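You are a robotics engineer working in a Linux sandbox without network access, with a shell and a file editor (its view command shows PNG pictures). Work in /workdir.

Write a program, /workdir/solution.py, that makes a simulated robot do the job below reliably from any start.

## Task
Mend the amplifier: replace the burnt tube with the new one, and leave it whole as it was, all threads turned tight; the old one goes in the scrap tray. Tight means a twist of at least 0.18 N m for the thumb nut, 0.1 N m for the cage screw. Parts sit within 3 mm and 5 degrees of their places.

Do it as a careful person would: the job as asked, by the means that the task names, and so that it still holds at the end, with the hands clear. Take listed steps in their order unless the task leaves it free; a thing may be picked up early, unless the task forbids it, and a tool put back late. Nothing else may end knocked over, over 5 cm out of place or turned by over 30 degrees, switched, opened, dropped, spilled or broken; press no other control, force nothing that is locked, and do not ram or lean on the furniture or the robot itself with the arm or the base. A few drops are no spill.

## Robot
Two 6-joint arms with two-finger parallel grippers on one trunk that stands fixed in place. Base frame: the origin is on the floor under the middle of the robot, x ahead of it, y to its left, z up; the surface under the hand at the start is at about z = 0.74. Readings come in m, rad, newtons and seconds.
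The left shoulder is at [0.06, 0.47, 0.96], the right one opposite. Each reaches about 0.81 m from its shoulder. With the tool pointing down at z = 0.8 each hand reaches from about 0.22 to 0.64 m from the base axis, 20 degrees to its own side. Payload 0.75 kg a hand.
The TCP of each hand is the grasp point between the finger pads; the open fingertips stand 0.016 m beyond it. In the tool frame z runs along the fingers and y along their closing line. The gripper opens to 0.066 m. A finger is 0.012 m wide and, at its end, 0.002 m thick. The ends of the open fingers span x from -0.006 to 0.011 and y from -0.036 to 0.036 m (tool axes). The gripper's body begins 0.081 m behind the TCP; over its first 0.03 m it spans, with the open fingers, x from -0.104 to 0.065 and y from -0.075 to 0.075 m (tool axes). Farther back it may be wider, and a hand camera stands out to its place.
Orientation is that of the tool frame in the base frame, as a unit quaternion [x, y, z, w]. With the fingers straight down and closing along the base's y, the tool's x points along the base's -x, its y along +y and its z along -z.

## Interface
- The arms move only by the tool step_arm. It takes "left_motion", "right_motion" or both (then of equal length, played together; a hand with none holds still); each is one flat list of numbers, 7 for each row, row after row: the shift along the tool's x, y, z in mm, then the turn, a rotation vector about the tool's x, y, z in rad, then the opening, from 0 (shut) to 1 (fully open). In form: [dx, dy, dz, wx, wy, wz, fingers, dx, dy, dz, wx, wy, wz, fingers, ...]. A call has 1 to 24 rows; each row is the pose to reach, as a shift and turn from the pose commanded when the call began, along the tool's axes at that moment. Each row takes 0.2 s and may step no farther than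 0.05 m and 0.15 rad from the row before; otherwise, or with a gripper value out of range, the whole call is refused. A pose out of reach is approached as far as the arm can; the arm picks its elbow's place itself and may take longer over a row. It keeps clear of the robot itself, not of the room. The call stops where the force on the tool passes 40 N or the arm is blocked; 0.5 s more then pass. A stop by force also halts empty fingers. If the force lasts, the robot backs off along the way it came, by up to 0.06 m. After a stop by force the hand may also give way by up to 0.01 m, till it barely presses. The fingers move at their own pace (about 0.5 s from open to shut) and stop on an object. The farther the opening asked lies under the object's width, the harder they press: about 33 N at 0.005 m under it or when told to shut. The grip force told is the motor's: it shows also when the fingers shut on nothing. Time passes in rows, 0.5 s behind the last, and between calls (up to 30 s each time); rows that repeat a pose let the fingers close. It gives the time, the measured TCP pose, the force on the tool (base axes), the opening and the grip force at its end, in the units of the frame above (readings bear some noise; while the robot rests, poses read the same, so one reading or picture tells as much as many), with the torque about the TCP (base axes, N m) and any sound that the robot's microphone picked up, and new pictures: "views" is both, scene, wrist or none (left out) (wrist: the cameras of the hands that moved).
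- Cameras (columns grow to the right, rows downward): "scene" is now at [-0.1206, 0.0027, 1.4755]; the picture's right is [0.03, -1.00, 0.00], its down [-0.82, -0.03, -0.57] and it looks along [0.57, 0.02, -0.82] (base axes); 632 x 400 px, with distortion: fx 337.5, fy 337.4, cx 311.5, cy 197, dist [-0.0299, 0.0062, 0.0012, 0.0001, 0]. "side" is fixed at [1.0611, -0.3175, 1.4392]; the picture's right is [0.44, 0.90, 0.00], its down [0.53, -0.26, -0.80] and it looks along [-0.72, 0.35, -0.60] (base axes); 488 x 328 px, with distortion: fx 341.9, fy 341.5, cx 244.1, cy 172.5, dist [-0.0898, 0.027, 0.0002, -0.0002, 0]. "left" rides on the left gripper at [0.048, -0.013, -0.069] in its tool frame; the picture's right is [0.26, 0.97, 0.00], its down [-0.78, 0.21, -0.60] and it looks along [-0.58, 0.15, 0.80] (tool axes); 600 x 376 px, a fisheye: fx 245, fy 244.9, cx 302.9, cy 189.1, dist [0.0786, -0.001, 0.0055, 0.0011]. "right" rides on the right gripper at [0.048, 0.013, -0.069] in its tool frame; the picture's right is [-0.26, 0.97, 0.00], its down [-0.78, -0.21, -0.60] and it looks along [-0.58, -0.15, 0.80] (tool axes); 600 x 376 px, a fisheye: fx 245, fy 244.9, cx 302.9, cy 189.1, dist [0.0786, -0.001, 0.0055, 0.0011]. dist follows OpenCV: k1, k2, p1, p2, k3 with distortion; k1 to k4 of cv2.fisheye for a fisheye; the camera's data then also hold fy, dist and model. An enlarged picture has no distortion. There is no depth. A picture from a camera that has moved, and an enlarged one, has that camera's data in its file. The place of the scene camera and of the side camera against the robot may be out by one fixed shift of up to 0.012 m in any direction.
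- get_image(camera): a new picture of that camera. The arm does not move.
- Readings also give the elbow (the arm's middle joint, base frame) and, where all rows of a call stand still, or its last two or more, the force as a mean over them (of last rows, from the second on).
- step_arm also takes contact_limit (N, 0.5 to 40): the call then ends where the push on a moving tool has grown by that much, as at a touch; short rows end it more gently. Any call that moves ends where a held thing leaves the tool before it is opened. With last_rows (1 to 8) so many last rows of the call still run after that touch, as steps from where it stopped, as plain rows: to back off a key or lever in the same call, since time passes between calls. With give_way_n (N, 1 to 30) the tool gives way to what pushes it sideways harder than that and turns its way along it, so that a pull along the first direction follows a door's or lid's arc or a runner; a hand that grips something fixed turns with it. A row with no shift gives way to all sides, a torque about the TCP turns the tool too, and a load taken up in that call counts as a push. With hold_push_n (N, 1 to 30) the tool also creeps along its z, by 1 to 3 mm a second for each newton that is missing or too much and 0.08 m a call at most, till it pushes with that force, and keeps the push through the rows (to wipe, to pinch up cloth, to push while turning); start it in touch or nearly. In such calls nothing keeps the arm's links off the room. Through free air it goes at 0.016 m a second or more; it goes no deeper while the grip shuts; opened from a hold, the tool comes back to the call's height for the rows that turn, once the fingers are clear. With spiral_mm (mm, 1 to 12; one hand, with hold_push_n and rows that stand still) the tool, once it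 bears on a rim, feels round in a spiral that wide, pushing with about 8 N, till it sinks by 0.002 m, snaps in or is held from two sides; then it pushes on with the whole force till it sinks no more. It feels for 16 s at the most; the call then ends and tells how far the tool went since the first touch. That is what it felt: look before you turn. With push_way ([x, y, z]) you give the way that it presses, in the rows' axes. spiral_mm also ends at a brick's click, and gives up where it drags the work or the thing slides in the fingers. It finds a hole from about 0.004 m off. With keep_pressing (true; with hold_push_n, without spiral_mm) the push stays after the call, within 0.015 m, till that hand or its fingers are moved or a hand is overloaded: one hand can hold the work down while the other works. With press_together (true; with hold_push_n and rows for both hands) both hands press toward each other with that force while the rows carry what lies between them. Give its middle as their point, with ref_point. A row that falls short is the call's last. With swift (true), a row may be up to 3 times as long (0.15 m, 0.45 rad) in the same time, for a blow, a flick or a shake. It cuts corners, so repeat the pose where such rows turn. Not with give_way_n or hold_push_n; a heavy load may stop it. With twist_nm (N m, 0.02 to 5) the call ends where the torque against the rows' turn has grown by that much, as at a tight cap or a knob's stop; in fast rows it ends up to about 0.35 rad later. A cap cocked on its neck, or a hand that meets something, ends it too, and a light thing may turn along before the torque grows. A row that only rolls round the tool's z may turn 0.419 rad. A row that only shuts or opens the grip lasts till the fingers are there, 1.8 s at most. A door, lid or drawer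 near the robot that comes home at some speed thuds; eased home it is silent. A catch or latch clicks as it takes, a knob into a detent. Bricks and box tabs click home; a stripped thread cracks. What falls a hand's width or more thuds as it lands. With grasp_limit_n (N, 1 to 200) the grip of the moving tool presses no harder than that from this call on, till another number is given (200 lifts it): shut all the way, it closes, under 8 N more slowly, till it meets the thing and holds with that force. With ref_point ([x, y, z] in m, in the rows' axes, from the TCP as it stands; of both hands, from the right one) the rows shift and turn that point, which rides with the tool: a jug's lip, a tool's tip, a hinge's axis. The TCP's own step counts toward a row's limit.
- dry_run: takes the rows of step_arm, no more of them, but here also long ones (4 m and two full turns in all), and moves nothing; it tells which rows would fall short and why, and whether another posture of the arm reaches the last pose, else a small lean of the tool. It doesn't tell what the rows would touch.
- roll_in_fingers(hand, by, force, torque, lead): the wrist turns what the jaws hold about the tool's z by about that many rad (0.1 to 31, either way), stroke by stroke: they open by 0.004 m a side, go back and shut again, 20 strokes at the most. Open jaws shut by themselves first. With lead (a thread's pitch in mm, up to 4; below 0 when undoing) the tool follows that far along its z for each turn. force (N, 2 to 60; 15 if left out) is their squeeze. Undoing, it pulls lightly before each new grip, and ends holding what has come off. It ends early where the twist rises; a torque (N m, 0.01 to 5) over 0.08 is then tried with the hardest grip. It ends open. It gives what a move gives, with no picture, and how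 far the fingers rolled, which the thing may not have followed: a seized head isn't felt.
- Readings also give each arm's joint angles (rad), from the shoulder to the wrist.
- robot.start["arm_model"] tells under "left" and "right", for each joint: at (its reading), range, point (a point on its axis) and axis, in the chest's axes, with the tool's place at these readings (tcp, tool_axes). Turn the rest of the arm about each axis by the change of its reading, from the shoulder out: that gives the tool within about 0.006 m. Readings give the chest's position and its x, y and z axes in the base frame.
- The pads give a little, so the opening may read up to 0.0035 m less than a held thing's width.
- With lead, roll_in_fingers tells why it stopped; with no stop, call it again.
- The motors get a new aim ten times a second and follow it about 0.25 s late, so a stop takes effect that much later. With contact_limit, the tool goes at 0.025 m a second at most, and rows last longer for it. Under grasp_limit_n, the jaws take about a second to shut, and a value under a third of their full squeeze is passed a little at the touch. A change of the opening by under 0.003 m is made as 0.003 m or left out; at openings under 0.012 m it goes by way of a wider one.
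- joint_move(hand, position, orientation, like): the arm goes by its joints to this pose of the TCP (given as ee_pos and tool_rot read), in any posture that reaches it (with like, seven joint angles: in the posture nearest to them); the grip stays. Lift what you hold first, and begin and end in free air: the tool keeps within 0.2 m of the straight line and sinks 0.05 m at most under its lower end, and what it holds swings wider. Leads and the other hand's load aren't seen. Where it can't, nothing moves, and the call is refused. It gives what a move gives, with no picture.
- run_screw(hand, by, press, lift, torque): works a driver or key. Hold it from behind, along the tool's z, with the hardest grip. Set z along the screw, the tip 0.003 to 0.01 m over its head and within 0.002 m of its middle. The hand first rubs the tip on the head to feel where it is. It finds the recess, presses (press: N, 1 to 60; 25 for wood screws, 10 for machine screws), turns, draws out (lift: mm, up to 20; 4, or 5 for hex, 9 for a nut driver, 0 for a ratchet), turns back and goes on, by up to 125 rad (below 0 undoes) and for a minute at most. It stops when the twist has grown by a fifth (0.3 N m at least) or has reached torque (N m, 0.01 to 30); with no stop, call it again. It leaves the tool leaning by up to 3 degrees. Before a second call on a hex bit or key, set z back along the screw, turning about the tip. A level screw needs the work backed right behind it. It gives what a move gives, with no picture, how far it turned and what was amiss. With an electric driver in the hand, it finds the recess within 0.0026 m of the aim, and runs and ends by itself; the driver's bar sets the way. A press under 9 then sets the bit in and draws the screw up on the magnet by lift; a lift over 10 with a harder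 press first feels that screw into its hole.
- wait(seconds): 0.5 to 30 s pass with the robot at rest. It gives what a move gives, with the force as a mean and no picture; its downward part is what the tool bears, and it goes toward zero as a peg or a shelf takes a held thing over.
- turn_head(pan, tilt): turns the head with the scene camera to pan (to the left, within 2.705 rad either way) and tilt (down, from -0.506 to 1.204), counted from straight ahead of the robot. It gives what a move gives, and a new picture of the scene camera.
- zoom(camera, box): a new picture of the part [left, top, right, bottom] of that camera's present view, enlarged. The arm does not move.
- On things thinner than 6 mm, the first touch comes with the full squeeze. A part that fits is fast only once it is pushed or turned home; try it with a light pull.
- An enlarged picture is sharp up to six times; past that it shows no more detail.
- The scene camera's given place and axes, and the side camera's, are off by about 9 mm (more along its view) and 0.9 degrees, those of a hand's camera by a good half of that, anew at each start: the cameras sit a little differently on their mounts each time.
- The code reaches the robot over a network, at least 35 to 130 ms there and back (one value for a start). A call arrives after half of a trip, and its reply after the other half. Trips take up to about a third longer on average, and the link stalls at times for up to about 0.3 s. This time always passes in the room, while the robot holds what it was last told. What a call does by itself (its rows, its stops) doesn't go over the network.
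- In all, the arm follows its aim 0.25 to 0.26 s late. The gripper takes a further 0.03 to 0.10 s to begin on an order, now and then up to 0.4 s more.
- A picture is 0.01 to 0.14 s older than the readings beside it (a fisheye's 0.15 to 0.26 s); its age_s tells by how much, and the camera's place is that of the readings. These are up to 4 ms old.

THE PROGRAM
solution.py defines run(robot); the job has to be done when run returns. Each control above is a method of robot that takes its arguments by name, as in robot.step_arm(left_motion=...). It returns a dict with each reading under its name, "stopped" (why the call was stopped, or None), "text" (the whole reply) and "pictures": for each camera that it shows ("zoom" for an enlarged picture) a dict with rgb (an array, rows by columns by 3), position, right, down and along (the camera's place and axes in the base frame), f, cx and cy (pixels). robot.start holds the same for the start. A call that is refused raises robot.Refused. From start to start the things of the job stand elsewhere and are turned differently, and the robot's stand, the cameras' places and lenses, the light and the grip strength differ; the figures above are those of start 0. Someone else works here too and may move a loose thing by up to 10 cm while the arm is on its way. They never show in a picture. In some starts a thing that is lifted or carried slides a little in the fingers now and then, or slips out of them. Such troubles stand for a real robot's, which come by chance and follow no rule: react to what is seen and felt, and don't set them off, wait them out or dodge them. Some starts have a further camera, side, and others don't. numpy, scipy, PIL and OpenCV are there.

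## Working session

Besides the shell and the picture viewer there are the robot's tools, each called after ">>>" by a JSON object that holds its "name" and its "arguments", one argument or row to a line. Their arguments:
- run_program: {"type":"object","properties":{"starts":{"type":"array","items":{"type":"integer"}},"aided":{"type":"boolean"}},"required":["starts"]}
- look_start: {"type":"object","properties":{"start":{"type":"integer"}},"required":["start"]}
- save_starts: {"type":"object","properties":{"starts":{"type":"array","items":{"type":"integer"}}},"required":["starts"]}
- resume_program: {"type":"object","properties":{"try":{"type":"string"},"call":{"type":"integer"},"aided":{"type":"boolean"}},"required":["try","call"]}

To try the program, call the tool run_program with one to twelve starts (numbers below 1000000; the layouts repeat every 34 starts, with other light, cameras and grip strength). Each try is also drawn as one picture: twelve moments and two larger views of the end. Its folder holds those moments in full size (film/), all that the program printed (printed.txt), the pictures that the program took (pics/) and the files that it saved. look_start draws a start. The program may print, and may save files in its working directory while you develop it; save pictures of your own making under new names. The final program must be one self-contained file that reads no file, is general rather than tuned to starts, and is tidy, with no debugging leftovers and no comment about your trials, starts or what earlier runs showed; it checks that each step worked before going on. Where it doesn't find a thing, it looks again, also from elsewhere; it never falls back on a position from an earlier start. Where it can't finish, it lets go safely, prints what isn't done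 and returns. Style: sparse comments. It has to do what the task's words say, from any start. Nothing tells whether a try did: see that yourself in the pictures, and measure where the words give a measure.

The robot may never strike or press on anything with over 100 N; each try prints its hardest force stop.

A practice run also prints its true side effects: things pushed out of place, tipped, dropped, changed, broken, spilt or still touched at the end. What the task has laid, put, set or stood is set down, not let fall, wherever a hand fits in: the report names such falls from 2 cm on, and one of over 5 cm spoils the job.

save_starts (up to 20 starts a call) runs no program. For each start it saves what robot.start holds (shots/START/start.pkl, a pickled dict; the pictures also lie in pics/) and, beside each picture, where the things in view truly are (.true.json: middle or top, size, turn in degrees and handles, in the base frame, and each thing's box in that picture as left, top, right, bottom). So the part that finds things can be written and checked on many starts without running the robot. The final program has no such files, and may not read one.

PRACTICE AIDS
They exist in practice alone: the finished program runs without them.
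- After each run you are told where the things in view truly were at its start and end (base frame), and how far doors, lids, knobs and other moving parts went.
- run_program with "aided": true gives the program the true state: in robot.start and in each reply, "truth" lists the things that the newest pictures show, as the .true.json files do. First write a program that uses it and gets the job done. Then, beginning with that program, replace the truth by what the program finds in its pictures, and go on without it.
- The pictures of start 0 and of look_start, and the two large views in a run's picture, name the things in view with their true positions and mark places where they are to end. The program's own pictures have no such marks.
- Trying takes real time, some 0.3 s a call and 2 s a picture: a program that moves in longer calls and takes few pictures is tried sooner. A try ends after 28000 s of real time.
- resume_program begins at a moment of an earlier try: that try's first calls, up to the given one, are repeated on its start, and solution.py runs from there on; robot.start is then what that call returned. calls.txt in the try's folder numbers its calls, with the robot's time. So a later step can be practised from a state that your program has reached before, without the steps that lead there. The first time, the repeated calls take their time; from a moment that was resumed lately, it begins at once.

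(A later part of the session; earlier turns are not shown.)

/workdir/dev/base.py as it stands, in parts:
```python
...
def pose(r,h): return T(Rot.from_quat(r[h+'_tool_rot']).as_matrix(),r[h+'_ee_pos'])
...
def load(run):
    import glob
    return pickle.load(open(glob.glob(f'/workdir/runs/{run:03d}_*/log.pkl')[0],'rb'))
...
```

```bash
cd /workdir; mkdir -p src; cat > src/a_geom.py <<'EOF'
"""Swap the burnt tube of a caged amplifier with two light arms and their cameras."""
import cv2
import numpy as np
from scipy import ndimage
from scipy.optimize import least_squares
from scipy.spatial.transform import Rotation

MM = 0.001
X, Y, Z = np.eye(3)
DOWN = np.diag([-1.0, 1.0, -1.0])


class Trouble(Exception):
    """A step that cannot be finished."""


# ---------------------------------------------------------------- geometry

def rot(v):
    return cv2.Rodrigues(np.asarray(v, float))[0]


def rotvec(R):
    return Rotation.from_matrix(R).as_rotvec()


def frame(R=np.eye(3), p=(0, 0, 0)):
    M = np.eye(4)
    M[:3, :3], M[:3, 3] = R, p
    return M


def shift(x, y, z):
    return frame(p=(x, y, z))


def inv(M):
    return frame(M[:3, :3].T, -M[:3, :3].T @ M[:3, 3])


def apply(M, points):
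    return np.asarray(points, float) @ M[:3, :3].T + M[:3, 3]


def unit(v):
    v = np.asarray(v, float)
    return v / (np.linalg.norm(v, axis=-1, keepdims=True) + 1e-12)


def norm(v):
    return np.linalg.norm(v, axis=-1)


def wrap(angle, period=2 * np.pi):
    return (angle + period / 2) % period - period / 2


def square_up(R):
    u, _, vt = np.linalg.svd(R)
    return u @ vt


def moved(M, step):
    return frame(M[:3, :3], M[:3, 3] + step)


def nudged(M, twist):
    """M shifted by twist[:3] and turned about its own origin by twist[3:], in base axes."""
    return frame(rot(twist[3:]) @ M[:3, :3], M[:3, 3] + twist[:3])


def gap(A, B):
    """The twist that takes A to B."""
    return np.r_[B[:3, 3] - A[:3, 3], rotvec(B[:3, :3] @ A[:3, :3].T)]


def about(point, turn):
    R = rot(turn)
    return frame(R, point - R @ point)


def swing(a, b):
    """The shortest rotation vector that takes direction a to direction b."""
    a, b = unit(a), unit(b)
    c = np.cross(a, b)
    return unit(c) * np.arctan2(norm(c), a @ b)


def heading(v):
    return np.arctan2(v[1], v[0])


def level(angle):
    return np.array([np.cos(angle), np.sin(angle), 0.0])


def flat_pose(x, y, z, yaw):
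    return frame(rot(Z * yaw), (x, y, z))


def down(yaw=0.0, lean=(0, 0, 0)):
    return rot(lean) @ rot(Z * yaw) @ DOWN


def meet(origins, directions):
    """The point nearest to a set of rays."""
    A = np.eye(3) - directions[:, :, None] * directions[:, None, :]
    return np.linalg.solve(A.sum(0) + 1e-9 * np.eye(3), np.einsum('nij,nj->i', A, origins))


# ---------------------------------------------------------------- pictures

class View:
    """A picture with its lens; the owner turns the told camera pose into the true one."""

    def __init__(self, picture, owner=None, joints=None):
        self.rgb = picture['rgb']
        self.size = np.array(self.rgb.shape[1::-1])
        self.focal = np.array([picture['f'], picture.get('fy', picture['f'])])
        self.centre = np.array([picture['cx'], picture['cy']])
        self.model, self.dist = picture.get('model'), picture.get('dist')
        axes = np.array([picture['right'], picture['down'], picture['along']]).T
        self.told = frame(square_up(axes), picture['position'])
        self.owner, self.joints = owner, joints
        self.grey = cv2.cvtColor(self.rgb, cv2.COLOR_RGB2GRAY).astype(np.float32)
        self.cache = {}
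        self.update()

    def update(self):
        self.pose = self.owner.camera_pose(self) if self.owner else self.told
        self.eye = self.pose[:3, 3]

    def lens(self, P):
        k = self.dist
        if self.model == 'fisheye':
            r = np.hypot(P[..., 0], P[..., 1]) + 1e-12
            t = np.arctan2(r, P[..., 2])
            xy = P[..., :2] * (t * np.polyval([*k[::-1], 1], t * t) / r)[..., None]
        else:
            xy = P[..., :2] / np.maximum(P[..., 2:], 1e-4)
            if self.model == 'radial':
                x, y = xy[..., 0], xy[..., 1]
                r2 = np.minimum(x * x + y * y, 2.5)
                s = 1 + r2 * (k[0] + r2 * (k[1] + r2 * k[4]))
                xy = np.stack([x * s + 2 * k[2] * x * y + k[3] * (r2 + 2 * x * x),
                               y * s + k[2] * (r2 + 2 * y * y) + 2 * k[3] * x * y], -1)
        return xy * self.focal + self.centre

    def bearings(self, uv):
        uv = np.asarray(uv, float)
        xy = (uv - self.centre) / self.focal
        if self.model == 'fisheye':
            t = np.linspace(0, 1.7, 600)
            t = np.interp(norm(xy), t * np.polyval([*self.dist[::-1], 1], t * t), t)[..., None]
            return np.concatenate([unit(xy) * np.sin(t), np.cos(t)], -1)
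        P = np.concatenate([xy, np.ones_like(xy[..., :1])], -1)
        for _ in range(8 if self.model else 0):
            P[..., :2] += (uv - self.lens(P)) / self.focal
        return unit(P)

    def project(self, points):
        return self.lens((np.asarray(points, float) - self.eye) @ self.pose[:3, :3])

    def rays(self, uv):
        return self.bearings(uv) @ self.pose[:3, :3].T

    def on_plane(self, uv, z):
        d = self.rays(uv)
        return self.eye + d * ((z - self.eye[2]) / d[..., 2:])

    def inside(self, uv, margin=2):
        ok = np.all((uv >= margin) & (uv <= self.size - 1 - margin), axis=-1)
        if self.model == 'fisheye':
            ok &= norm(uv - self.centre) < 0.49 * self.size[0] - margin
        return ok

    def sample(self, image, uv):
        flat = np.asarray(uv, np.float32).reshape(-1, 2)
        count = len(flat)
        flat = np.concatenate([flat, np.zeros((-count % 512 + 512, 2), np.float32)]).reshape(-1, 512, 2)
        out = cv2.remap(image, flat, None, cv2.INTER_LINEAR, borderMode=cv2.BORDER_REPLICATE)
        return out.reshape(-1, *image.shape[2:])[:count].reshape(*np.shape(uv)[:-1], *image.shape[2:])
EOF
cat > dev/t_cal.py <<'EOF'
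import sys,pickle,glob,time
exec(open('/workdir/src/a_geom.py').read())
np.set_printoptions(precision=3,suppress=True,linewidth=170)
L=pickle.load(open('/workdir/runs/004_start0/log.pkl','rb'))
for n,kw,r in L[:1]:
    for c,p in r['pictures'].items(): 
        v=View(p); uv=np.array([[30,40.],[500,300]]); print(c,v.lens(v.bearings(uv)))
EOF
python3 dev/t_cal.py
```

```text
scene [[ 30.  40.]
 [500. 300.]]
right [[ 30.  40.]
 [500. 300.]]
left [[ 30.  40.]
 [500. 300.]]
side [[ 30.  40.]
 [500. 300.]]
```

```bash
cd /workdir; cat > src/b_arm.py <<'EOF'


# ---------------------------------------------------------------- arms

JOINTS = [0, 1, 3, 4, 5, 6]
OPEN = 0.066


class Chain:
    """Kinematics of one arm."""

    def __init__(self, start, side):
        model = start['arm_model'][side]
        chest = frame(np.array(start['chest axes']).T, start['chest position'])
        self.zero = np.array(model['at'])[JOINTS]
        self.points = apply(chest, np.array(model['point'])[JOINTS])
        self.axes = unit(np.array(model['axis'])[JOINTS] @ chest[:3, :3].T)
        self.tool = chest @ frame(square_up(np.array(model['tool_axes']).T), model['tcp'])
        self.low, self.high = np.array(model['range'])[JOINTS].T
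        upper, fore = self.points[2] - self.points[1], self.points[4] - self.points[2]
        self.straight = self.zero[2] - swing(upper, fore) @ self.axes[2]

    def links(self, q):
        M, points, axes = np.eye(4), [], []
        for point, axis, turn in zip(self.points, self.axes, q - self.zero):
            points.append(apply(M, point))
            axes.append(M[:3, :3] @ axis)
            M = M @ about(point, axis * turn)
        return M @ self.tool, np.array(points), np.array(axes)

    def forward(self, q):
        return self.links(q)[0]

    def jacobian(self, q):
        M, points, axes = self.links(q)
        return M, np.vstack([np.cross(axes, M[:3, 3] - points).T, axes.T])

    def solve(self, pose, q):
        q = np.array(q, float)
        for _ in range(40):
            M, J = self.jacobian(q)
            error = gap(M, pose)
            if np.abs(error).max() < 1e-6:
                return q
            step = np.linalg.solve(J.T @ J + 1e-6 * np.eye(6), J.T @ error)
            q += step / max(1, np.abs(step).max() / 0.3)
            q[2] = max(q[2], self.straight + 0.02)
        return None

    def guess(self, pose):
        """Joints for a pose, elbow up and wrist bent down; None if out of reach."""
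        _, points, _ = self.links(self.zero)
        wrist = apply(pose, apply(inv(self.tool), points[4]))
        q = np.array([self.zero[0], 0.3, 1.2, 0.0, 1.4, 0.0])
        q[0] += wrap(heading(wrist - points[1]) - heading(points[4] - points[1])) * self.axes[0, 2]
        M = self.forward(q)
        tilt = rot(swing(M[:3, 2], pose[:3, 2])) @ M[:3, :3]
        q[5] = rotvec(pose[:3, :3] @ tilt.T) @ pose[:3, 2] * np.sign(self.axes[5] @ self.tool[:3, 2])
        q = self.solve(pose, q)
        if q is not None:
            q[5] = wrap(q[5])
        return q

    def margin(self, q):
        if q is None:
            return -1.0
        return min((q - self.low).min(), (self.high - q).min(), q[2] - self.straight - 0.12, q[4] - 0.2)


class Arm:
    """One arm. Joint values are those that are read; poses are true ones."""

    def __init__(self, cell, side):
        self.cell, self.side = cell, side
        self.sign = 1 if side == 'left' else -1
        self.chain = Chain(cell.robot.start, side)
        self.errors = np.zeros(12)
        self.grip = 1.0
        self.read(cell.robot.start)
        self.aim = self.q.copy()
        self.eye = inv(self.chain.tool) @ View(cell.robot.start['pictures'][side]).told

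    def read(self, reply):
        get = lambda name: np.array(reply[f'{self.side}_{name}'], float)
        q = get('joint angles')[JOINTS]
        M, J = self.chain.jacobian(q)
        told = frame(Rotation.from_quat(get('tool_rot')).as_matrix(), get('ee_pos'))
        weight = np.array([1 / 0.0001] * 3 + [1 / 0.0007] * 3)
        A = np.vstack([J * weight[:, None], np.eye(6) / 0.0008])
        self.q = q + np.linalg.lstsq(A, np.r_[gap(M, told) * weight, np.zeros(6)], rcond=None)[0]
        self.width, self.squeeze = float(get('gripper_width')), float(get('grip_force'))
        self.force, self.moment = get('ft_force'), get('moment')

    def pose_at(self, q):
        return self.chain.forward(q + self.errors[:6])

    @property
    def pose(self):
        return self.pose_at(self.q)

    @property
    def mount(self):
        return self.eye @ frame(rot(self.errors[9:]), self.errors[6:9])

    def camera_pose(self, view):
        correction = self.pose_at(view.joints) @ inv(self.chain.forward(view.joints))
        return correction @ view.told @ frame(rot(self.errors[9:]), self.errors[6:9])

    def joints_for(self, pose, near=None):
        q = self.chain.guess(pose) if near is None else self.chain.solve(pose, near + self.errors[:6])
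        return None if q is None else q - self.errors[:6]

    def rows(self, aims, grips):
        back, out = inv(self.chain.forward(self.aim)), []
        for q, grip in zip(aims, np.broadcast_to(grips, len(aims))):
            M = back @ self.chain.forward(q)
            out += [*(M[:3, 3] / MM), *rotvec(M[:3, :3]), grip]
        return [float(v) for v in out]

    def between(self, a, b, step=0.03, turn=0.12):
        """Joint values along the straight line from joints a to joints b."""
        A, B = self.chain.forward(a), self.chain.forward(b)
        count = max(norm(B[:3, 3] - A[:3, 3]) / step, np.abs(b - a).max() / turn, 1)
        while True:
            path, last = [], A
            for t in np.linspace(0, 1, int(np.ceil(count)) + 1)[1:]:
                q = a + (b - a) * t
                line = frame(self.chain.forward(q)[:3, :3], A[:3, 3] + (B[:3, 3] - A[:3, 3]) * t)
                exact = self.chain.solve(line, q)
                path.append(exact if self.chain.margin(exact) > 0 else q)
            poses = [A] + [self.chain.forward(q) for q in path]
            steps = np.array([gap(P, Q) for P, Q in zip(poses, poses[1:])])
            if norm(steps[:, :3]).max() < 0.048 and norm(steps[:, 3:]).max() < 0.145:
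                return path
            count *= 1.25


class Cell:
    """The robot: both arms and the head camera."""

    def __init__(self, robot):
        self.robot = robot
        self.arms = self.left, self.right = Arm(self, 'left'), Arm(self, 'right')

    def call(self, name, **arguments):
        reply = getattr(self.robot, name)(**arguments)
        if 'left_ee_pos' in reply:
            self.reply = reply
            for arm in self.arms:
                arm.read(reply)
        return reply

    def play(self, paths, hold=0, **options):
        """Send joint aims to one or both arms."""
        length = max(len(p) for p in paths.values()) + hold
        paths = {arm: list(p) + [p[-1]] * (length - len(p)) for arm, p in paths.items()}
        for i in range(0, length, 24):
            rows = {f'{arm.side}_motion': arm.rows(p[i:i + 24], arm.grip) for arm, p in paths.items()}
            reply = self.call('step_arm', **rows, **options)
            for arm, p in paths.items():
                arm.aim = p[i:i + 24][-1].copy()
        return reply

    def anchor(self, arm, q):
        """Give the arm an absolute aim, so that the aim is known again."""
        M = arm.chain.forward(q)
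        self.call('joint_move', hand=arm.side, position=M[:3, 3].tolist(),
                  orientation=Rotation.from_matrix(M[:3, :3]).as_quat().tolist(), like=np.insert(q, 2, 0).tolist())
        arm.aim = q.copy()

    def look(self, arm):
        return View(self.call('get_image', camera=arm.side)['pictures'][arm.side], arm, arm.q.copy())
EOF
cat > dev/design.py <<'EOF'
import pickle
exec(open('/workdir/src/a_geom.py').read()); exec(open('/workdir/src/b_arm.py').read())
np.set_printoptions(precision=3,suppress=True,linewidth=170)
class Rb: start=pickle.load(open('/workdir/shots/0/start.pkl','rb'))
c=Cell(Rb); a=c.left; print(a.chain.straight,c.right.chain.straight,a.eye)
rng=np.random.default_rng(1)
def camjac(q):
    M,P,A=a.chain.links(q); C=M@a.eye; p=C[:3,3]; J=np.zeros((6,19))
    J[:3,:6]=np.cross(A,p-P).T; J[3:,:6]=A.T; J[:3,6:9]=C[:3,:3]; J[3:,9:12]=C[:3,:3]
    J[:3,12:15]=np.eye(3); J[:3,15:18]=np.cross(np.eye(3),p-[0.4,0.1,0.9]).T; J[3:,15:18]=np.eye(3); J[:3,18]=p-[0.4,0.1,0.9]
    return J
C=[]
while len(C)<1500:
    x=np.round([rng.uniform(0.22,0.5),rng.uniform(0.15,0.42),rng.uniform(0.95,1.16),rng.uniform(-2.6,0.9),rng.uniform(-0.7,0.5),rng.uniform(-0.6,0.6)],2); x[3:]=x[3:].round(1)
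    if x[2]<1.04 : continue
    M=frame(down(x[3],[x[4],x[5],0]),x[:3]); q=a.chain.guess(M)
    if a.chain.margin(q)<0.2: continue
    body=apply(M,[[i,j,k] for i in(-0.104,0.065) for j in(-0.075,0.075) for k in(-0.081,-0.11)])
    if body[:,1].min()<0.04 or body[:,2].min()<1.06: continue
    Cm=M@a.eye; d=apply(inv(Cm),[0.46,0.06,0.85])
    if d[2]/norm(d)<np.cos(0.6) or d[1]/d[2]>0.2: continue
    C.append((x,camjac(q)*np.array([1/0.0003]*3+[1/0.0005]*3)[:,None]))
H0=np.diag(1/np.r_[[0.05]*6,[0.006]*3,[0.01]*3,[1]*7]**2)
tests=[]
for p in ([0.4,0.2,0.93],[0.4,0.05,0.88],[0.3,0.1,0.9],[0.35,0.35,0.76],[0.45,0.15,0.93]):
    for yaw in (0,-1.5):
        q=a.chain.guess(frame(down(yaw),p)); M,J=a.chain.jacobian(q); G=np.zeros((3,19)); G[:,:6]=J[:3]; G[:,12:15]=np.eye(3); G[:,15:18]=np.cross(np.eye(3),M[:3,3]-[0.4,0.1,0.9]).T; G[:,18]=M[:3,3]-[0.4,0.1,0.9]; tests.append(G)
G=np.vstack(tests); Q=G.T@G/len(tests); HH=np.array([J.T@J for _,J in C])
for N in (10,14):
    S=list(rng.choice(len(C),N))
    for it in range(4):
        for k in range(N):
            H=H0+sum(HH[s] for i,s in enumerate(S) if i!=k); cost=np.einsum('nij,ji->n',np.linalg.inv(H+HH),Q); cost[[s for i,s in enumerate(S) if i!=k]]=1e9; S[k]=cost.argmin()
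    cov=np.linalg.inv(H0+sum(HH[s] for s in S)); print(N,np.sqrt(cost.min())*1000,np.sqrt(np.diag(cov))*1000)
    print(np.array(sorted([C[s][0] for s in S],key=lambda x:x[3])).tolist())
EOF
python3 dev/design.py
```

```text
0.19615219749578805 0.19581239223356517 [[ 0.256 -0.776 -0.577  0.048]
 [ 0.967  0.206  0.152 -0.012]
 [ 0.001 -0.596  0.803 -0.07 ]
 [ 0.     0.     0.     1.   ]]
10 0.28889919022387106 [49.922  0.554  0.567  0.358  0.303  9.779  0.496  0.146  0.225  0.185  5.837  7.841 18.467 16.975  0.267  0.355  0.34  49.923  0.748]
[[0.47, 0.33, 1.04, -2.6, -0.4, 0.4], [0.25, 0.17, 1.06, -2.6, -0.2, -0.5], [0.23, 0.4, 1.08, -2.4, 0.1, -0.6], [0.47, 0.22, 1.06, -1.8, -0.6, 0.4], [0.48, 0.2, 1.16, -1.6, 0.4, -0.6], [0.46, 0.18, 1.06, -0.8, -0.6, 0.4], [0.23, 0.19, 1.09, -0.4, 0.2, -0.6], [0.27, 0.37, 1.12, -0.2, -0.7, -0.5], [0.23, 0.37, 1.09, 0.4, -0.6, -0.3], [0.43, 0.15, 1.05, 0.7, -0.3, 0.3]]
14 0.2451476242631394 [49.922  0.483  0.496  0.28   0.252  9.777  0.493  0.124  0.208  0.151  5.836  7.841 18.467 16.974  0.229  0.281  0.282 49.922  0.68 ]
[[0.47, 0.33, 1.04, -2.6, -0.4, 0.4], [0.23, 0.4, 1.08, -2.4, 0.1, -0.6], [0.25, 0.19, 1.12, -2.3, 0.2, -0.6], [0.22, 0.26, 1.1, -2.0, -0.6, -0.6], [0.47, 0.22, 1.06, -1.8, -0.6, 0.4], [0.48, 0.2, 1.16, -1.6, 0.4, -0.6], [0.48, 0.42, 1.04, -1.5, -0.5, -0.1], [0.43, 0.16, 1.05, -1.5, -0.4, 0.4], [0.23, 0.19, 1.09, -0.4, 0.2, -0.6], [0.27, 0.19, 1.04, -0.2, 0.3, -0.4], [0.47, 0.22, 1.1, 0.4, -0.6, 0.4], [0.23, 0.37, 1.09, 0.4, -0.6, -0.3], [0.27, 0.37, 1.09, 0.5, -0.7, -0.3], [0.43, 0.15, 1.05, 0.7, -0.3, 0.3]]
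```

```bash
cd /workdir; cat > src/c_calib.py <<'EOF'


# ---------------------------------------------------------------- self-calibration

# Left-hand poses (x, y, z, yaw, lean about x, lean about y); the right hand mirrors them.
CALIBRATION_POSES = [
    (0.43, 0.17, 1.07, 0.7, -0.3, 0.3), (0.27, 0.37, 1.09, 0.5, -0.7, -0.3), (0.45, 0.22, 1.10, 0.4, -0.6, 0.4),
    (0.27, 0.19, 1.06, -0.2, 0.2, -0.4), (0.34, 0.30, 1.06, -0.5, 0.0, 0.0), (0.23, 0.19, 1.09, -0.7, 0.2, -0.6),
    (0.43, 0.17, 1.07, -1.3, -0.4, 0.4), (0.47, 0.42, 1.07, -1.5, -0.5, -0.1), (0.46, 0.21, 1.16, -1.6, 0.3, -0.6),
    (0.46, 0.22, 1.07, -1.8, -0.6, 0.4), (0.22, 0.26, 1.10, -2.0, -0.6, -0.6), (0.25, 0.19, 1.12, -2.3, 0.2, -0.6),
    (0.23, 0.40, 1.08, -2.4, 0.1, -0.6), (0.46, 0.33, 1.07, -2.6, -0.4, 0.4)]
ERROR_SPREAD = np.array([0.05] * 6 + [0.006] * 3 + [0.008] * 3)


def own_parts(views):
    """Mask of what stays put in a hand camera: the fingers and the dark rim."""
    stack = np.stack([v.grey / v.grey.mean() for v in views])
    still = (np.percentile(stack, 80, axis=0) < 0.85).astype(np.uint8)
    return cv2.dilate(cv2.morphologyEx(still, cv2.MORPH_OPEN, np.ones((3, 3))), np.ones((9, 9)))


def features(view, mask):
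    big = cv2.resize(view.grey, None, fx=2, fy=2, interpolation=cv2.INTER_CUBIC)
    big = np.clip(big * 200 / np.percentile(big, 97), 0, 255).astype(np.uint8)
    sift = cv2.SIFT_create(1500, contrastThreshold=0.015, enable_precise_upscale=True)
    spots, marks = sift.detectAndCompute(big, 255 * (1 - cv2.resize(mask, None, fx=2, fy=2)))
    if marks is None:
        return np.zeros((0, 3)), np.zeros((0, 128), np.float32)
    uv = (np.array([s.pt for s in spots]) - 0.5) / 2
    return view.bearings(uv), np.sqrt(marks / marks.sum(1, keepdims=True))


def pair_up(views, found):
    """Bearings of the same spots in pairs of views."""
    pairs = []
    for i, (rays_a, marks_a) in enumerate(found):
        for j, (rays_b, marks_b) in enumerate(found[:i]):
            if min(len(rays_a), len(rays_b)) < 20 or norm(views[i].eye - views[j].eye) < 0.04:
                continue
            likeness = marks_a @ marks_b.T
            best = likeness.argmax(1)
            top = np.partition(likeness, -2, axis=1)
            keep = (1 - top[:, -1] < 0.6 * (1 - top[:, -2])) & (likeness.argmax(0)[best] == np.arange(len(best)))
            a, b = rays_a[keep], rays_b[best[keep]]
            pairs += [np.c_[np.full(len(a), i), np.full(len(a), j), a, b]]
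    pairs = np.concatenate(pairs)
    return pairs[:, 0].astype(int), pairs[:, 1].astype(int), pairs[:, 2:5], pairs[:, 5:]


def fit_errors(arms, views, pairs):
    """Joint and camera-mount errors that make matched rays meet."""
    i, j, a, b = pairs

    def misses(errors):
        for arm, e in zip(arms, errors.reshape(2, 12)):
            arm.errors = e.copy()
        poses = np.array([v.owner.camera_pose(v) for v in views])
        da = np.einsum('nij,nj->ni', poses[i, :3, :3], a)
        db = np.einsum('nij,nj->ni', poses[j, :3, :3], b)
        base = unit(poses[j, :3, 3] - poses[i, :3, 3])
        na, nb = np.cross(base, da), np.cross(base, db)
        parallax = ((da - db) * base).sum(1)
        return (na * db).sum(1) / np.sqrt((na * na).sum(1) + (nb * nb).sum(1) + 1e-4), parallax

    errors, prior = np.zeros(24), np.tile(ERROR_SPREAD, 2) ** -2.0
    for scale in np.r_[np.geomspace(0.06, 0.002, 16), [0.002] * 4]:
        J = np.stack([misses(errors + 1e-5 * e)[0] for e in np.eye(24)], 1)
        miss, parallax = misses(errors)
        J = (J - miss[:, None]) / 1e-5
        weight = (parallax > -2 * scale) / (1 + (miss / scale) ** 2) ** 2 / scale ** 2 / 20
        H = J.T @ (J * weight[:, None]) + np.diag(prior)
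        errors -= np.linalg.solve(H, J.T @ (weight * miss) + prior * errors)
    good = np.abs(misses(errors)[0]) < 0.003
    for view in views:
        view.update()
    return good, np.sqrt(np.diag(np.linalg.inv(H)))
EOF
cat > dev/env.py <<'EOF'
import glob as _g, pickle, sys, time, os
for _f in sorted(_g.glob('/workdir/src/[a-y]_*.py')): exec(compile(open(_f).read(),_f,'exec'))
np.set_printoptions(precision=4,suppress=True,linewidth=170)
class Rec:
    def __init__(s,robot):
        s.robot=robot; s.log=[('start',{},robot.start)]; s.Refused=robot.Refused; s.start=robot.start
    def __getattr__(s,name):
        def f(**kw):
            r=getattr(s.robot,name)(**kw); s.log.append((name,kw,r)); return r
        return f
    def save(s,fn='log.pkl'): pickle.dump(s.log,open(fn,'wb'))
def rundir(n): return _g.glob(f'/workdir/runs/{n:03d}_*')[0]
def load(n,name='log.pkl'): return pickle.load(open(rundir(n)+'/'+name,'rb'))
def truth(start):
    import json; out={}
    for f in _g.glob(f'/workdir/shots/{start%34}/pics/*.true.json'):
        for t in json.load(open(f))['things']:
            n=t['name']
            if n=='tube' and t['tilt']>10: n='new tube'
            out[n]=t
    return out
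EOF
cat > solution.py <<'EOF'
exec(open('/workdir/dev/env.py').read())
def run(robot):
    rb=Rec(robot); cell=Cell(rb); rec=[]
    try:
        for arm in cell.arms: cell.anchor(arm,arm.q)
        views=[]
        for k in range(len(CALIBRATION_POSES)):
            paths={}
            for arm in cell.arms:
                x,y,z,yaw,lx,ly=CALIBRATION_POSES[k if arm.sign>0 else (k+7)%14]; s=arm.sign
                q=arm.joints_for(frame(down(s*yaw,[s*lx,ly,0]),[x,s*y,z])); paths[arm]=arm.between(arm.aim,q)
            r=cell.play(paths,hold=3)
            for arm,p in paths.items():
                rec.append((arm.side,arm.aim.copy(),arm.q.copy(),p[-1]-p[-3],arm.force,arm.moment))
                views.append(cell.look(arm))
            if 'reach' in r['text'] or r['stopped']: print(r['text'])
        t=time.time()
        masks={arm:own_parts([v for v in views if v.owner is arm]) for arm in cell.arms}
        pairs=pair_up(views,[features(v,masks[v.owner]) for v in views]); print(time.time()-t)
        good,sd=fit_errors(cell.arms,views,pairs); print(time.time()-t,good.sum(),good.mean(),sd*1000)
        for arm in cell.arms: print(arm.side,np.degrees(arm.errors[:6]),arm.errors[6:9]*1000,np.degrees(arm.errors[9:]))
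        rng=np.random.default_rng(0)
        for k in range(30):
            paths={}
            for arm in cell.arms:
                s=arm.sign
                while 1:
                    q=arm.joints_for(frame(down(s*rng.uniform(-1.5,0.5),[rng.normal()*.2,rng.normal()*.2,0]),[rng.uniform(.22,.45),s*rng.uniform(.15,.4),rng.uniform(1.04,1.1)]))
                    if arm.chain.margin(q)>0.2: break
                d=rng.choice([-1,1],6)*np.array([.03,.06,.06,.04,.04,.04])
                if arm.pose_at(q+d)[2,3]<1.03: q=q-d
                paths[arm]=(arm.between(arm.aim,q),[q+d*t for t in np.linspace(0,1,9)[1:]])
            cell.play({a:p[0] for a,p in paths.items()})
            r=cell.play({a:p[1] for a,p in paths.items()},hold=2)
            for arm,p in paths.items(): rec.append((arm.side,arm.aim.copy(),arm.q.copy(),p[1][-1]-p[1][0],arm.force,arm.moment))
    finally: rb.save(); pickle.dump(rec,open('rec.pkl','wb'))
EOF
```

```text
(no output)
```

>>> {"name": "run_program", "arguments": {
  "starts": [0,1,4]
}}

```text
start 0: the program ran to its end; ended at 231 s after 106 calls; force stops 0; side effects: none; picture: runs/005_start0/film.png
truly, at the start (base frame, m): tube retainer bar middle [0.409, 0.134, 0.879], turned -90.0 degrees; tube cage middle [0.409, 0.11, 0.873], turned -90.0 degrees; rectifier tube middle [0.409, 0.044, 0.838], turned -90.0 degrees; tube middle [0.409, 0.098, 0.842], turned -90.0 degrees; tube middle [0.317, -0.064, 0.755], turned 11.0 degrees; thumb nut middle [0.409, 0.134, 0.893], turned -90.0 degrees; cage screw middle [0.409, 0.218, 0.916], turned -90.0 degrees; cage screw middle [0.409, 0.002, 0.916], turned -90.0 degrees; burnt tube middle [0.409, 0.17, 0.842], turned -90.0 degrees; scrap top [0.47,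 -0.274, 0.744], turned -108.0 degrees; tube power amplifier middle [0.445, 0.11, 0.829], turned -90.0 degrees; cross screwdriver middle [0.497, -0.129, 0.755], turned -6.0 degrees; scrap tray middle [0.47, -0.274, 0.756], turned -108.0 degrees
truly, at the end (base frame, m): tube retainer bar middle [0.409, 0.134, 0.879], turned -90.0 degrees; tube cage middle [0.409, 0.11, 0.873], turned -90.0 degrees; rectifier tube middle [0.409, 0.044, 0.838], turned -90.0 degrees; tube middle [0.409, 0.098, 0.842], turned -90.0 degrees; tube middle [0.317, -0.064, 0.755], turned 11.0 degrees; thumb nut middle [0.409, 0.134, 0.893], turned -90.0 degrees; cage screw middle [0.409, 0.218, 0.916], turned -90.0 degrees; burnt tube middle [0.409, 0.17, 0.842], turned -90.0 degrees; scrap top [0.47, -0.274, 0.744], turned -108.0 degrees; tube power amplifier middle [0.445, 0.11, 0.829], turned -90.0 degrees; cross screwdriver middle [0.497, -0.129, 0.755], turned -6.0 degrees; scrap tray middle [0.47, -0.274, 0.756], turned -108.0 degrees; leaflet middle [0.702, 0.244, 0.873], turned -76.0 degrees
10.472276210784912
18.735200881958008 11922 0.6391122547442908 [1.268  1.3115 1.5391 0.3519 1.0595 7.9085 0.5894 0.3784 0.3783 0.715  4.7288 6.3247 0.9602 1.483  1.7077 0.3638 1.0068 7.908  0.5406 0.5084 0.4607 0.7972 4.7088 6.3338]
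left [-0.7449 -0.0056 -0.034   1.6289  0.6693 -0.1195] [  2.4491  -4.3268 -10.1529] [0.0279 0.1513 0.1097]
right [ 1.646  -0.0871  0.4235 -4.2197 -1.0002 -2.0839] [-6.0561  0.9736 -6.8917] [0.2113 0.2731 0.1693]

start 1: the program ran to its end; ended at 234 s after 105 calls; force stops 0; side effects: none; picture: runs/005_start1/film.png
truly, at the start (base frame, m): tube retainer bar middle [0.359, -0.016, 0.879], turned -90.0 degrees; tube cage middle [0.359, -0.04, 0.873], turned -90.0 degrees; rectifier tube middle [0.359, -0.106, 0.838], turned -90.0 degrees; tube middle [0.359, -0.052, 0.842], turned -90.0 degrees; tube middle [0.321, -0.388, 0.755], turned -48.0 degrees; thumb nut middle [0.359, -0.016, 0.893], turned -90.0 degrees; cage screw middle [0.359, 0.068, 0.916], turned -90.0 degrees; cage screw middle [0.359, -0.148, 0.916], turned -90.0 degrees; burnt tube middle [0.359, 0.02, 0.842], turned -90.0 degrees; scrap top [0.442, -0.354, 0.744], turned -88.0 degrees; tube power amplifier middle [0.395, -0.04, 0.829], turned -90.0 degrees; cross screwdriver middle [0.432, -0.232, 0.755], turned 10.0 degrees; scrap tray middle [0.442, -0.354, 0.756], turned -88.0 degrees; leaflet middle [0.673, 0.041, 0.873], turned -99.0 degrees
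truly, at the end (base frame, m): tube retainer bar middle [0.359, -0.016, 0.879], turned -90.0 degrees; tube cage middle [0.359, -0.04, 0.873], turned -90.0 degrees; rectifier tube middle [0.359, -0.106, 0.838], turned -90.0 degrees; tube middle [0.359, -0.052, 0.842], turned -90.0 degrees; tube middle [0.321, -0.388, 0.755], turned -48.0 degrees; thumb nut middle [0.359, -0.016, 0.893], turned -90.0 degrees; cage screw middle [0.359, -0.148, 0.916], turned -90.0 degrees; burnt tube middle [0.359, 0.02, 0.842], turned -90.0 degrees; scrap top [0.442, -0.354, 0.744], turned -88.0 degrees; tube power amplifier middle [0.395, -0.04, 0.829], turned -90.0 degrees; cross screwdriver middle [0.432, -0.232, 0.755], turned 10.0 degrees; scrap tray middle [0.442, -0.354, 0.756], turned -88.0 degrees; leaflet middle [0.673, 0.041, 0.873], turned -99.0 degrees
11.287154197692871
18.003299236297607 21767 0.7202607458389861 [0.7699 1.0169 1.1866 0.2048 0.8221 7.885  0.5029 0.2908 0.242  0.5721 4.708  6.3218 0.7149 1.1383 1.3286 0.3268 0.9145 7.9142 0.5018 0.3811 0.3031 0.7526 4.7347 6.3195]
left [-0.2748 -0.1157  0.4978  1.2749 -1.04   -0.7232] [ 3.0004 -2.8785 -5.1022] [ 0.1506 -0.0289 -0.0593]
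right [ 0.3285  0.2786 -0.2862 -1.1796  0.9176  2.876 ] [ 0.6598  1.4684 -1.0426] [-0.1217  0.2369  0.2988]

start 4: the program ran to its end; ended at 240 s after 106 calls; force stops 0; side effects: none; picture: runs/005_start4/film.png
truly, at the start (base frame, m): tube retainer bar middle [0.336, 0.172, 0.879], turned -45.0 degrees; tube cage middle [0.353, 0.155, 0.873], turned -45.0 degrees; rectifier tube middle [0.4, 0.108, 0.838], turned -45.0 degrees; tube middle [0.361, 0.146, 0.842], turned -45.0 degrees; tube middle [0.339, 0.005, 0.755], turned 88.0 degrees; thumb nut middle [0.336, 0.172, 0.893], turned -45.0 degrees; cage screw middle [0.276, 0.231, 0.916], turned -45.0 degrees; cage screw middle [0.429, 0.078, 0.916], turned -45.0 degrees; burnt tube middle [0.31, 0.197, 0.842], turned -45.0 degrees; scrap top [0.609, -0.059, 0.744], turned -55.0 degrees; tube power amplifier middle [0.378, 0.18, 0.829], turned -45.0 degrees; cross screwdriver middle [0.525, 0.034, 0.755], turned 48.0 degrees; leaflet middle [0.655, 0.282, 0.873], turned -35.0 degrees; scrap tray middle [0.609, -0.059, 0.756], turned -55.0 degrees
truly, at the end (base frame, m): tube retainer bar middle [0.336, 0.172, 0.879], turned -45.0 degrees; tube cage middle [0.353, 0.155, 0.873], turned -45.0 degrees; rectifier tube middle [0.4, 0.108, 0.838], turned -45.0 degrees; tube middle [0.361, 0.146, 0.842], turned -45.0 degrees; tube middle [0.339, 0.005, 0.755], turned 88.0 degrees; thumb nut middle [0.336, 0.172, 0.893], turned -45.0 degrees; cage screw middle [0.276, 0.231, 0.916], turned -45.0 degrees; cage screw middle [0.429, 0.078, 0.916], turned -45.0 degrees; burnt tube middle [0.31, 0.197, 0.842], turned -45.0 degrees; scrap top [0.609, -0.059, 0.744], turned -55.0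 degrees; tube power amplifier middle [0.378, 0.18, 0.829], turned -45.0 degrees; leaflet middle [0.655, 0.282, 0.873], turned -35.0 degrees; cross screwdriver middle [0.525, 0.034, 0.755], turned 48.0 degrees
14.316732406616211
18.730639696121216 11901 0.6126640926640927 [1.5355 1.9012 2.1925 0.5082 1.3372 7.9309 0.5435 0.4199 0.4685 0.8991 4.7282 6.3297 0.6929 1.3916 1.7235 0.3384 0.9928 7.9223 0.5284 0.5737 0.4256 0.7423 4.7361 6.3175]
left [-0.8948 -0.1147  0.3646  2.2598  1.2811 -0.7993] [ 0.0098 -3.1663 -0.8354] [0.0561 0.469  0.3563]
right [-0.1258  0.269   0.0764  1.183  -0.0859  1.4307] [ 2.3608  4.6402 -1.6521] [-0.26    0.0612  0.0913]
```

```bash
cd /workdir; ls runs
```

```text
003_start0
004_start0
005_start0
005_start1
005_start4
```

```bash
cd /workdir; cat > dev/lag.py <<'EOF'
exec(open('/workdir/dev/env.py').read())
np.set_printoptions(precision=1)
for s in (0,1,4):
    d=f'/workdir/runs/005_start{s}/'; rec=pickle.load(open(d+'rec.pkl','rb')); st=pickle.load(open(d+'log.pkl','rb'))[0][2]
    for h in ('left','right'):
        ch=Chain(st,h); R=[r for r in rec if r[0]==h][14:]
        E=np.array([r[1]-r[2] for r in R])*1000; S=np.sign([r[3] for r in R])
        G=[];Tq=[]
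        for r in R:
            M,P,A=ch.links(r[2]); w=(P[4]+M[:3,3])/2; lever=lambda j,c: np.cross(c-P[j],-Z)@A[j]
            G.append([0,lever(1,P[2])*1.2+lever(1,w)*1.2,lever(2,w),lever(3,w),lever(4,w),0])
            J=ch.jacobian(r[2])[1]; Tq.append(J.T@np.r_[r[4],r[5]])
        G=np.array(G); o=[]
        for j in range(6):
            A=np.c_[np.ones(len(E)),S[:,j],G[:,j]-G[:,j].mean()] if j in(1,2,3,4) else np.c_[np.ones(len(E)),S[:,j]]
            c=np.linalg.lstsq(A,E[:,j],rcond=None)[0]; o.append(f'{c}±{(A@c-E[:,j]).std():.1f}')
        print(s,h,*o)
        # stiffness from the told force
        A=[];b=[];A2=[];b2=[]
        for r,e in zip(R,E):
            Ji=np.linalg.inv(ch.jacobian(r[2])[1]); A.append(np.c_[-Ji.T[:3]*e/1000,-Ji.T[:3,1:3]]); b.append(r[4]); A2.append(-Ji.T[3:]*e/1000); b2.append(r[5])
        A=np.vstack(A);b=np.concatenate(b);c=np.linalg.lstsq(A,b,rcond=None)[0]; print('    kp from force',c,(A@c-b).std().round(2),end='')
        A=np.vstack(A2);b=np.concatenate(b2);c=np.linalg.lstsq(A,b,rcond=None)[0]; print('    from moment',c,(A@c-b).std().round(2))
print(G.mean(0),G.std(0)*10)
EOF
python3 dev/lag.py
```

```text
0 left [1.  2.3]±2.1 [-15.5  14.6 -23.5]±3.4 [ -4.8   5.5 -38.7]±2.4 [  0.3   2.9 -61.4]±2.3 [ -1.7   2.4 -11.3]±2.5 [1.1 3.2]±3.2
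    kp from force [ 55.8 116.1 227.    7.7  -3.6 -19.    1.2   0.7] 2.28    from moment [-0.1 -3.  -1.7 15.  49.2  1.8] 0.11
0 right [0.8 2.3]±2.2 [-14.5  16.3 -28. ]±3.0 [ -7.3   6.2 -19.9]±2.0 [  0.7   2.4 -73.6]±2.2 [  0.9   3.  -34.5]±1.9 [1.3 3.3]±3.0
    kp from force [  61.5  139.3  238.5 -128.1   27.5  -25.8    1.2    1.5] 2.37    from moment [-13.6  -0.4 -11.8  19.   70.7  -0.3] 0.12
1 left [-0.1  1.9]±2.5 [-14.7  16.  -28.7]±3.2 [ -6.6   6.9 -50.2]±2.4 [  -0.4    2.4 -111.1]±2.1 [ 0.9  4.4 14.7]±2.7 [-0.9  3.3]±3.5
    kp from force [ 45.3 119.2 204.8   7.6  -4.3  -1.1   1.    0.8] 3.54    from moment [-11.6   0.9  -8.8  14.2  66.4   1.3] 0.12
1 right [0.4 3.2]±1.9 [-16.8  15.2 -25.7]±3.3 [-4.8  6.3 11.9]±3.5 [  1.2   2.5 -49.6]±1.4 [ -0.8   2.  -69.1]±3.3 [0.  1.7]±3.3
    kp from force [  52.2  110.   199.5    2.3 -146.1  -36.7    1.2    0.9] 3.89    from moment [-8.9 -0.9 -6.6 21.4 31.9 -0. ] 0.14
4 left [0.6 2.6]±1.9 [-15.1  14.4 -23.2]±2.6 [-5.6  7.9 32.1]±2.3 [  0.4   1.7 -87.7]±2.2 [ -0.7   3.2 -98.2]±2.3 [-0.3  3.1]±3.0
    kp from force [ 58.8  80.5 230.2 137.4 -13.  -17.6   0.8   0.8] 3.34    from moment [-10.2  -8.9  -2.4  18.3  57.2   1.1] 0.13
4 right [0.3 2.1]±1.6 [-15.3  17.  -25.9]±3.4 [ -7.1   7.  -39.7]±2.8 [  0.    2.1 -55.8]±2.1 [  1.    4.8 -38.4]±2.5 [0.7 2.3]±2.5
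    kp from force [ 51.9  80.1 150.5 243.3 -90.    0.4   0.5   0.8] 4.26    from moment [-3.9 -6.1 -8.6 16.  61.4  2. ] 0.14
[ 0.   0.5  0.3  0.  -0.   0. ] [0.  2.  0.2 0.2 0.2 0. ]
```

```bash
cd /workdir; python3 - <<'EOF'
s=open('src/b_arm.py').read()
s=s.replace('''OPEN = 0.066
''','''OPEN = 0.066
BAND = np.array([2.2, 15.5, 6.5, 2.0, 3.0, 2.5]) * MM       # half the dead band of each joint, rad
STIFFNESS = np.array([52.0, 125.0, 220.0, 20.0, 55.0, 10.0])  # N m per rad
''')
s=s.replace('''    def between(self''','''    def sag(self, q, load=None, point=(0, 0, 0)):
        """How far the aim lies off the joints at rest while the tool exerts a force."""
        M, points, axes = self.chain.links(q + self.errors[:6])
        hand = (points[4] + M[:3, 3]) / 2
        lever = lambda j, at: np.cross(at - points[j], -Z) @ axes[j]
        sag = -np.array([0, 0.033 * (lever(1, points[2]) + lever(1, hand)), 0.02 * lever(2, hand),
                         0.06 * lever(3, hand), 0.03 * lever(4, hand), 0])
        load = self.load if load is None else self.load + load
        return sag + np.cross(axes, apply(M, point) - points) @ load / STIFFNESS

    def led(self, path, load=None):
        """Aims that lead the joints along a path through their friction."""
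        aims, last, lead = [], self.q, np.clip(self.aim - self.q - self.sag(self.q), -BAND, BAND)
        for q in path:
            lead = np.clip(lead + 4 * (q - last), -BAND, BAND)
            aims.append(q + self.sag(q, load) + lead)
            last = q
        return aims

    def correction(self, pose, point):
        """The joint move toward a pose; the sticky shoulder stays out of small ones."""
        q = self.q.copy()
        free = np.ones(6, bool)
        for attempt in range(4):
            M, J = self.chain.jacobian(q + self.errors[:6])
            lever = M[:3, :3] @ point
            J[:3] += np.cross(J[3:].T, lever).T
            error = gap(M @ shift(*point), pose @ shift(*point))
            weight = np.array([1, 1, 1, 0.03, 0.03, 0.03])
            A = np.vstack([J[:, free] * weight[:, None], 0.004 * np.eye(free.sum())])
            q[free] += np.linalg.lstsq(A, np.r_[error * weight, np.zeros(free.sum())], rcond=None)[0]
            if attempt == 1 and abs(q[1] - self.q[1]) < 0.012:
                q[1], free[1] = self.q[1], False
        return q - self.q

    def steer(self, pose, point=np.zeros(3), **options):
        """One closed-loop step toward a pose."""
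        move = self.correction(pose, point)
        sag = self.sag(self.q)
        lead = self.aim - self.q - sag
        way = np.sign(move) * (np.abs(move) > [0.0002, 0.001, 0.0003, 0.0004, 0.0004, 0.002])
        lead = np.where(way == 0, np.clip(lead, -np.array([9, 0.4, 0.7, 9, 9, 9]) * BAND, np.array([9, 0.4, 0.7, 9, 9, 9]) * BAND),
                        way * np.maximum(way * lead, 0.6 * BAND))
        aim = self.q + sag + lead + move * (way != 0)
        return self.cell.play({self: self.between(self.aim, aim, 0.012, 0.06)}, **options)

    def miss(self, pose, point=np.zeros(3)):
        error = gap(self.pose @ shift(*point), pose @ shift(*point))
        return norm(error[:3]), norm(error[3:])

    def settle(self, pose, within=0.3 * MM, point=np.zeros(3), tries=10):
        for _ in range(tries):
            off, angle = self.miss(pose, point)
            if off < within and angle < 0.02:
                return True
            self.steer(pose, point)
        return self.miss(pose, point)[0] < 2 * within

    def route(self, pose, step=0.03, turn=0.12):
        q = self.joints_for(pose)
        if q is None or self.chain.margin(q) < 0:
            raise Trouble(f'the {self.side} hand cannot reach {pose[:3, 3].round(3)}')
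        return self.led(self.between(self.q, q, step, turn))

    def go(self, pose, step=0.03, **options):
        return self.cell.play({self: self.route(pose, step)}, **options)

    def set_grip(self, width, hold=0, **options):
        self.grip = float(np.clip(width / OPEN, 0, 1))
        return self.cell.play({self: [self.aim]}, hold=hold, **options)

    def between(self''')
s=s.replace('''        self.grip = 1.0
''','''        self.grip = 1.0
        self.load = np.zeros(3)
''')
s=s.replace("norm(steps[:, :3]).max() < 0.048 and norm(steps[:, 3:]).max() < 0.145","norm(steps[:, :3]).max() < 0.034 and norm(steps[:, 3:]).max() < 0.125")
s+='''
    def zoom(self, arm, points, radius=0.0):
        """An enlarged picture that holds balls of a radius round the points."""
        lens = arm.lens
        eye = arm.pose @ arm.mount
        points = np.atleast_2d(points)[:, None] + radius * np.vstack([eye[:3, :2].T, -eye[:3, :2].T])
        uv = lens.lens(apply(inv(eye), points.reshape(-1, 3)))
        low, high = np.clip(uv.min(0), 0, lens.size - 30), np.clip(uv.max(0), 30, lens.size)
        high = np.maximum(high, low + 30)
        reply = self.call('zoom', camera=arm.side, box=[int(v) for v in (*low, *high)])
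        return View(reply['pictures']['zoom'], arm, arm.q.copy())
'''
s=s.replace('''        self.eye = inv(self.chain.tool) @ View(cell.robot.start['pictures'][side]).told''','''        self.lens = View(cell.robot.start['pictures'][side])
        self.eye = inv(self.chain.tool) @ self.lens.told''')
open('src/b_arm.py','w').write(s)
EOF
mkdir -p dev/cal; python3 - <<'EOF'
import numpy as np,pickle
r=np.radians
def e(a,b,c): return np.r_[r(a),np.array(b)/1000,r(c)]
pickle.dump([e([-0.7449,-0.0056,-0.034,1.6289,0.6693,-0.1195],[2.4491,-4.3268,-10.1529],[0.0279,0.1513,0.1097]),e([1.646,-0.0871,0.4235,-4.2197,-1.0002,-2.0839],[-6.0561,0.9736,-6.8917],[0.2113,0.2731,0.1693])],open('/workdir/dev/cal/0.pkl','wb'))
pickle.dump([e([-0.2748,-0.1157,0.4978,1.2749,-1.04,-0.7232],[3.0004,-2.8785,-5.1022],[0.1506,-0.0289,-0.0593]),e([0.3285,0.2786,-0.2862,-1.1796,0.9176,2.876],[0.6598,1.4684,-1.0426],[-0.1217,0.2369,0.2988])],open('/workdir/dev/cal/1.pkl','wb'))
pickle.dump([e([-0.8948,-0.1147,0.3646,2.2598,1.2811,-0.7993],[0.0098,-3.1663,-0.8354],[0.0561,0.469,0.3563]),e([-0.1258,0.269,0.0764,1.183,-0.0859,1.4307],[2.3608,4.6402,-1.6521],[-0.26,0.0612,0.0913])],open('/workdir/dev/cal/4.pkl','wb'))
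EOF
cat >> dev/env.py <<'EOF'
def start_no(): return int(os.getcwd().split('start')[-1].split('_')[0])
SHOTS={}
def keep(name,v):
    SHOTS[name]=dict(rgb=v.rgb,focal=v.focal,centre=v.centre,model=v.model,dist=v.dist,pose=v.pose.copy(),tool=v.owner.pose if hasattr(v.owner,'pose') else None); 
    os.makedirs('s',exist_ok=True); cv2.imwrite(f's/{name}.png',v.rgb[...,::-1]); return v
def shot(d):
    p=dict(rgb=d['rgb'],f=d['focal'][0],fy=d['focal'][1],cx=d['centre'][0],cy=d['centre'][1],model=d['model'],dist=d['dist'],right=d['pose'][:3,0],down=d['pose'][:3,1],along=d['pose'][:3,2],position=d['pose'][:3,3])
    v=View(p); v.tool=d['tool']; return v
def shots(n): return {k:shot(d) for k,d in load(n,'shots.pkl').items()}
def quick(robot):
    rb=Rec(robot); cell=Cell(rb)
    for a,e in zip(cell.arms,pickle.load(open(f'/workdir/dev/cal/{start_no()}.pkl','rb'))): a.errors=e
    for a in cell.arms: cell.anchor(a,a.q+a.sag(a.q))
    return rb,cell
def done(rb): rb.save(); pickle.dump(SHOTS,open('shots.pkl','wb'))
def aim_at(arm,point,eye_dir,dist,roll=0):
    """tool pose with the camera looking at point from direction eye_dir, gripper body as high as possible"""
    z=-unit(eye_dir); best=None
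    for a in np.arange(0,6.28,0.1):
        x=unit(np.cross(z,Z+1e-3*X)); x=rot(z*a)@x; C=frame(np.c_[x,np.cross(z,x),z],np.array(point)-z*dist); M=C@inv(arm.mount); m=arm.chain.margin(arm.joints_for(M))
        if m>0.05 and (best is None or M[2,3]>best[0]): best=(M[2,3],M)
    return best[1]
EOF
cat > solution.py <<'EOF'
exec(open('/workdir/dev/env.py').read())
def run(robot):
    rb,cell=quick(robot); L,R=cell.arms
    try:
        R.go(frame(down(0.3),[0.3,-0.3,1.05]))
        rng=np.random.default_rng(0)
        for k in range(8):
            M=frame(down(rng.uniform(-1.5,0)),[rng.uniform(.33,.44),rng.uniform(.1,.25),0.98]) if k%2==0 else moved(M,rng.normal(size=3)*0.003)
            L.go(M); o=[]
            for i in range(8):
                e=gap(L.pose,M); o.append(f'{norm(e[:3])*1000:.2f}/{np.degrees(norm(e[3:])):.1f}'); L.steer(M)
            cell.call('wait',seconds=3); print(*o,'| wait',gap(L.pose,M)[:3]*1000)
        S=np.array([0.409,0.218,0.922])
        for i,(yaw,dx,dy,z) in enumerate([(0,0,0,0.96),(-1.57,0,0,0.96),(0,-0.045,0,0.955),(0,-0.04,-0.07,1.0),(-1.57,0,-0.06,1.0)]):
            M=frame(down(yaw),[S[0]+dx,S[1]+dy,z]); L.go(moved(M,Z*0.03)); L.go(M); cell.call('wait',seconds=1)
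            keep(f'full{i}',cell.look(L))
            if i<3: keep(f'screw{i}',cell.zoom(L,S,0.015))
            keep(f'mid{i}',cell.zoom(L,S if i<3 else [0.409,0.125,0.93],0.06))
            L.go(moved(M,Z*0.04))
        L.go(frame(down(0),[0.3,0.36,1.0]))
        for w in (0.066,0.02,0.0):
            L.set_grip(w,hold=3); keep(f'fing{int(w*1000)}',cell.zoom(L,apply(L.pose,[[0,w/2,0.005],[0,-w/2,0.005]]),0.02)); print(L.width)
        L.set_grip(1)
        # the other hand looks at the left fingers
        M=frame(down(0),[0.3,0.12,1.06]); L.go(M); L.settle(M); L.set_grip(0.011,hold=3)
        for i,yaw in enumerate((0,-1.57,-0.8)):
            M=frame(down(yaw),[0.3,0.12,1.06]); L.go(M)
            if i==0: R.go(frame(down(1.57,[0.7,0,0]),[0.3,-0.06,1.06]))
            cell.call('wait',seconds=1); keep(f'side{i}',cell.zoom(R,L.pose[:3,3]+Z*0.005,0.035)); SHOTS[f'side{i}']['tool']=L.pose
        L.go(frame(down(0),[0.3,0.3,1.06]))
        R.go(frame(down(0.3),[0.3,-0.2,1.0]))
        for i,(yaw,dx,dy) in enumerate([(1.57,-0.02,-0.04),(0,-0.04,-0.04),(-1.2,-0.02,-0.03)]):
            M=frame(down(yaw),[0.317+dx,-0.064+dy,0.88]); R.go(M); cell.call('wait',seconds=1)
            keep(f'tube{i}',cell.zoom(R,[0.317,-0.064,0.755],0.06))
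        R.go(frame(down(0),[0.3,-0.2,0.88])); cell.call('wait',seconds=1); keep('block',cell.zoom(R,[0.29,-0.17,0.76],0.09))
    finally: done(rb)
EOF
```

```text
(no output)
```

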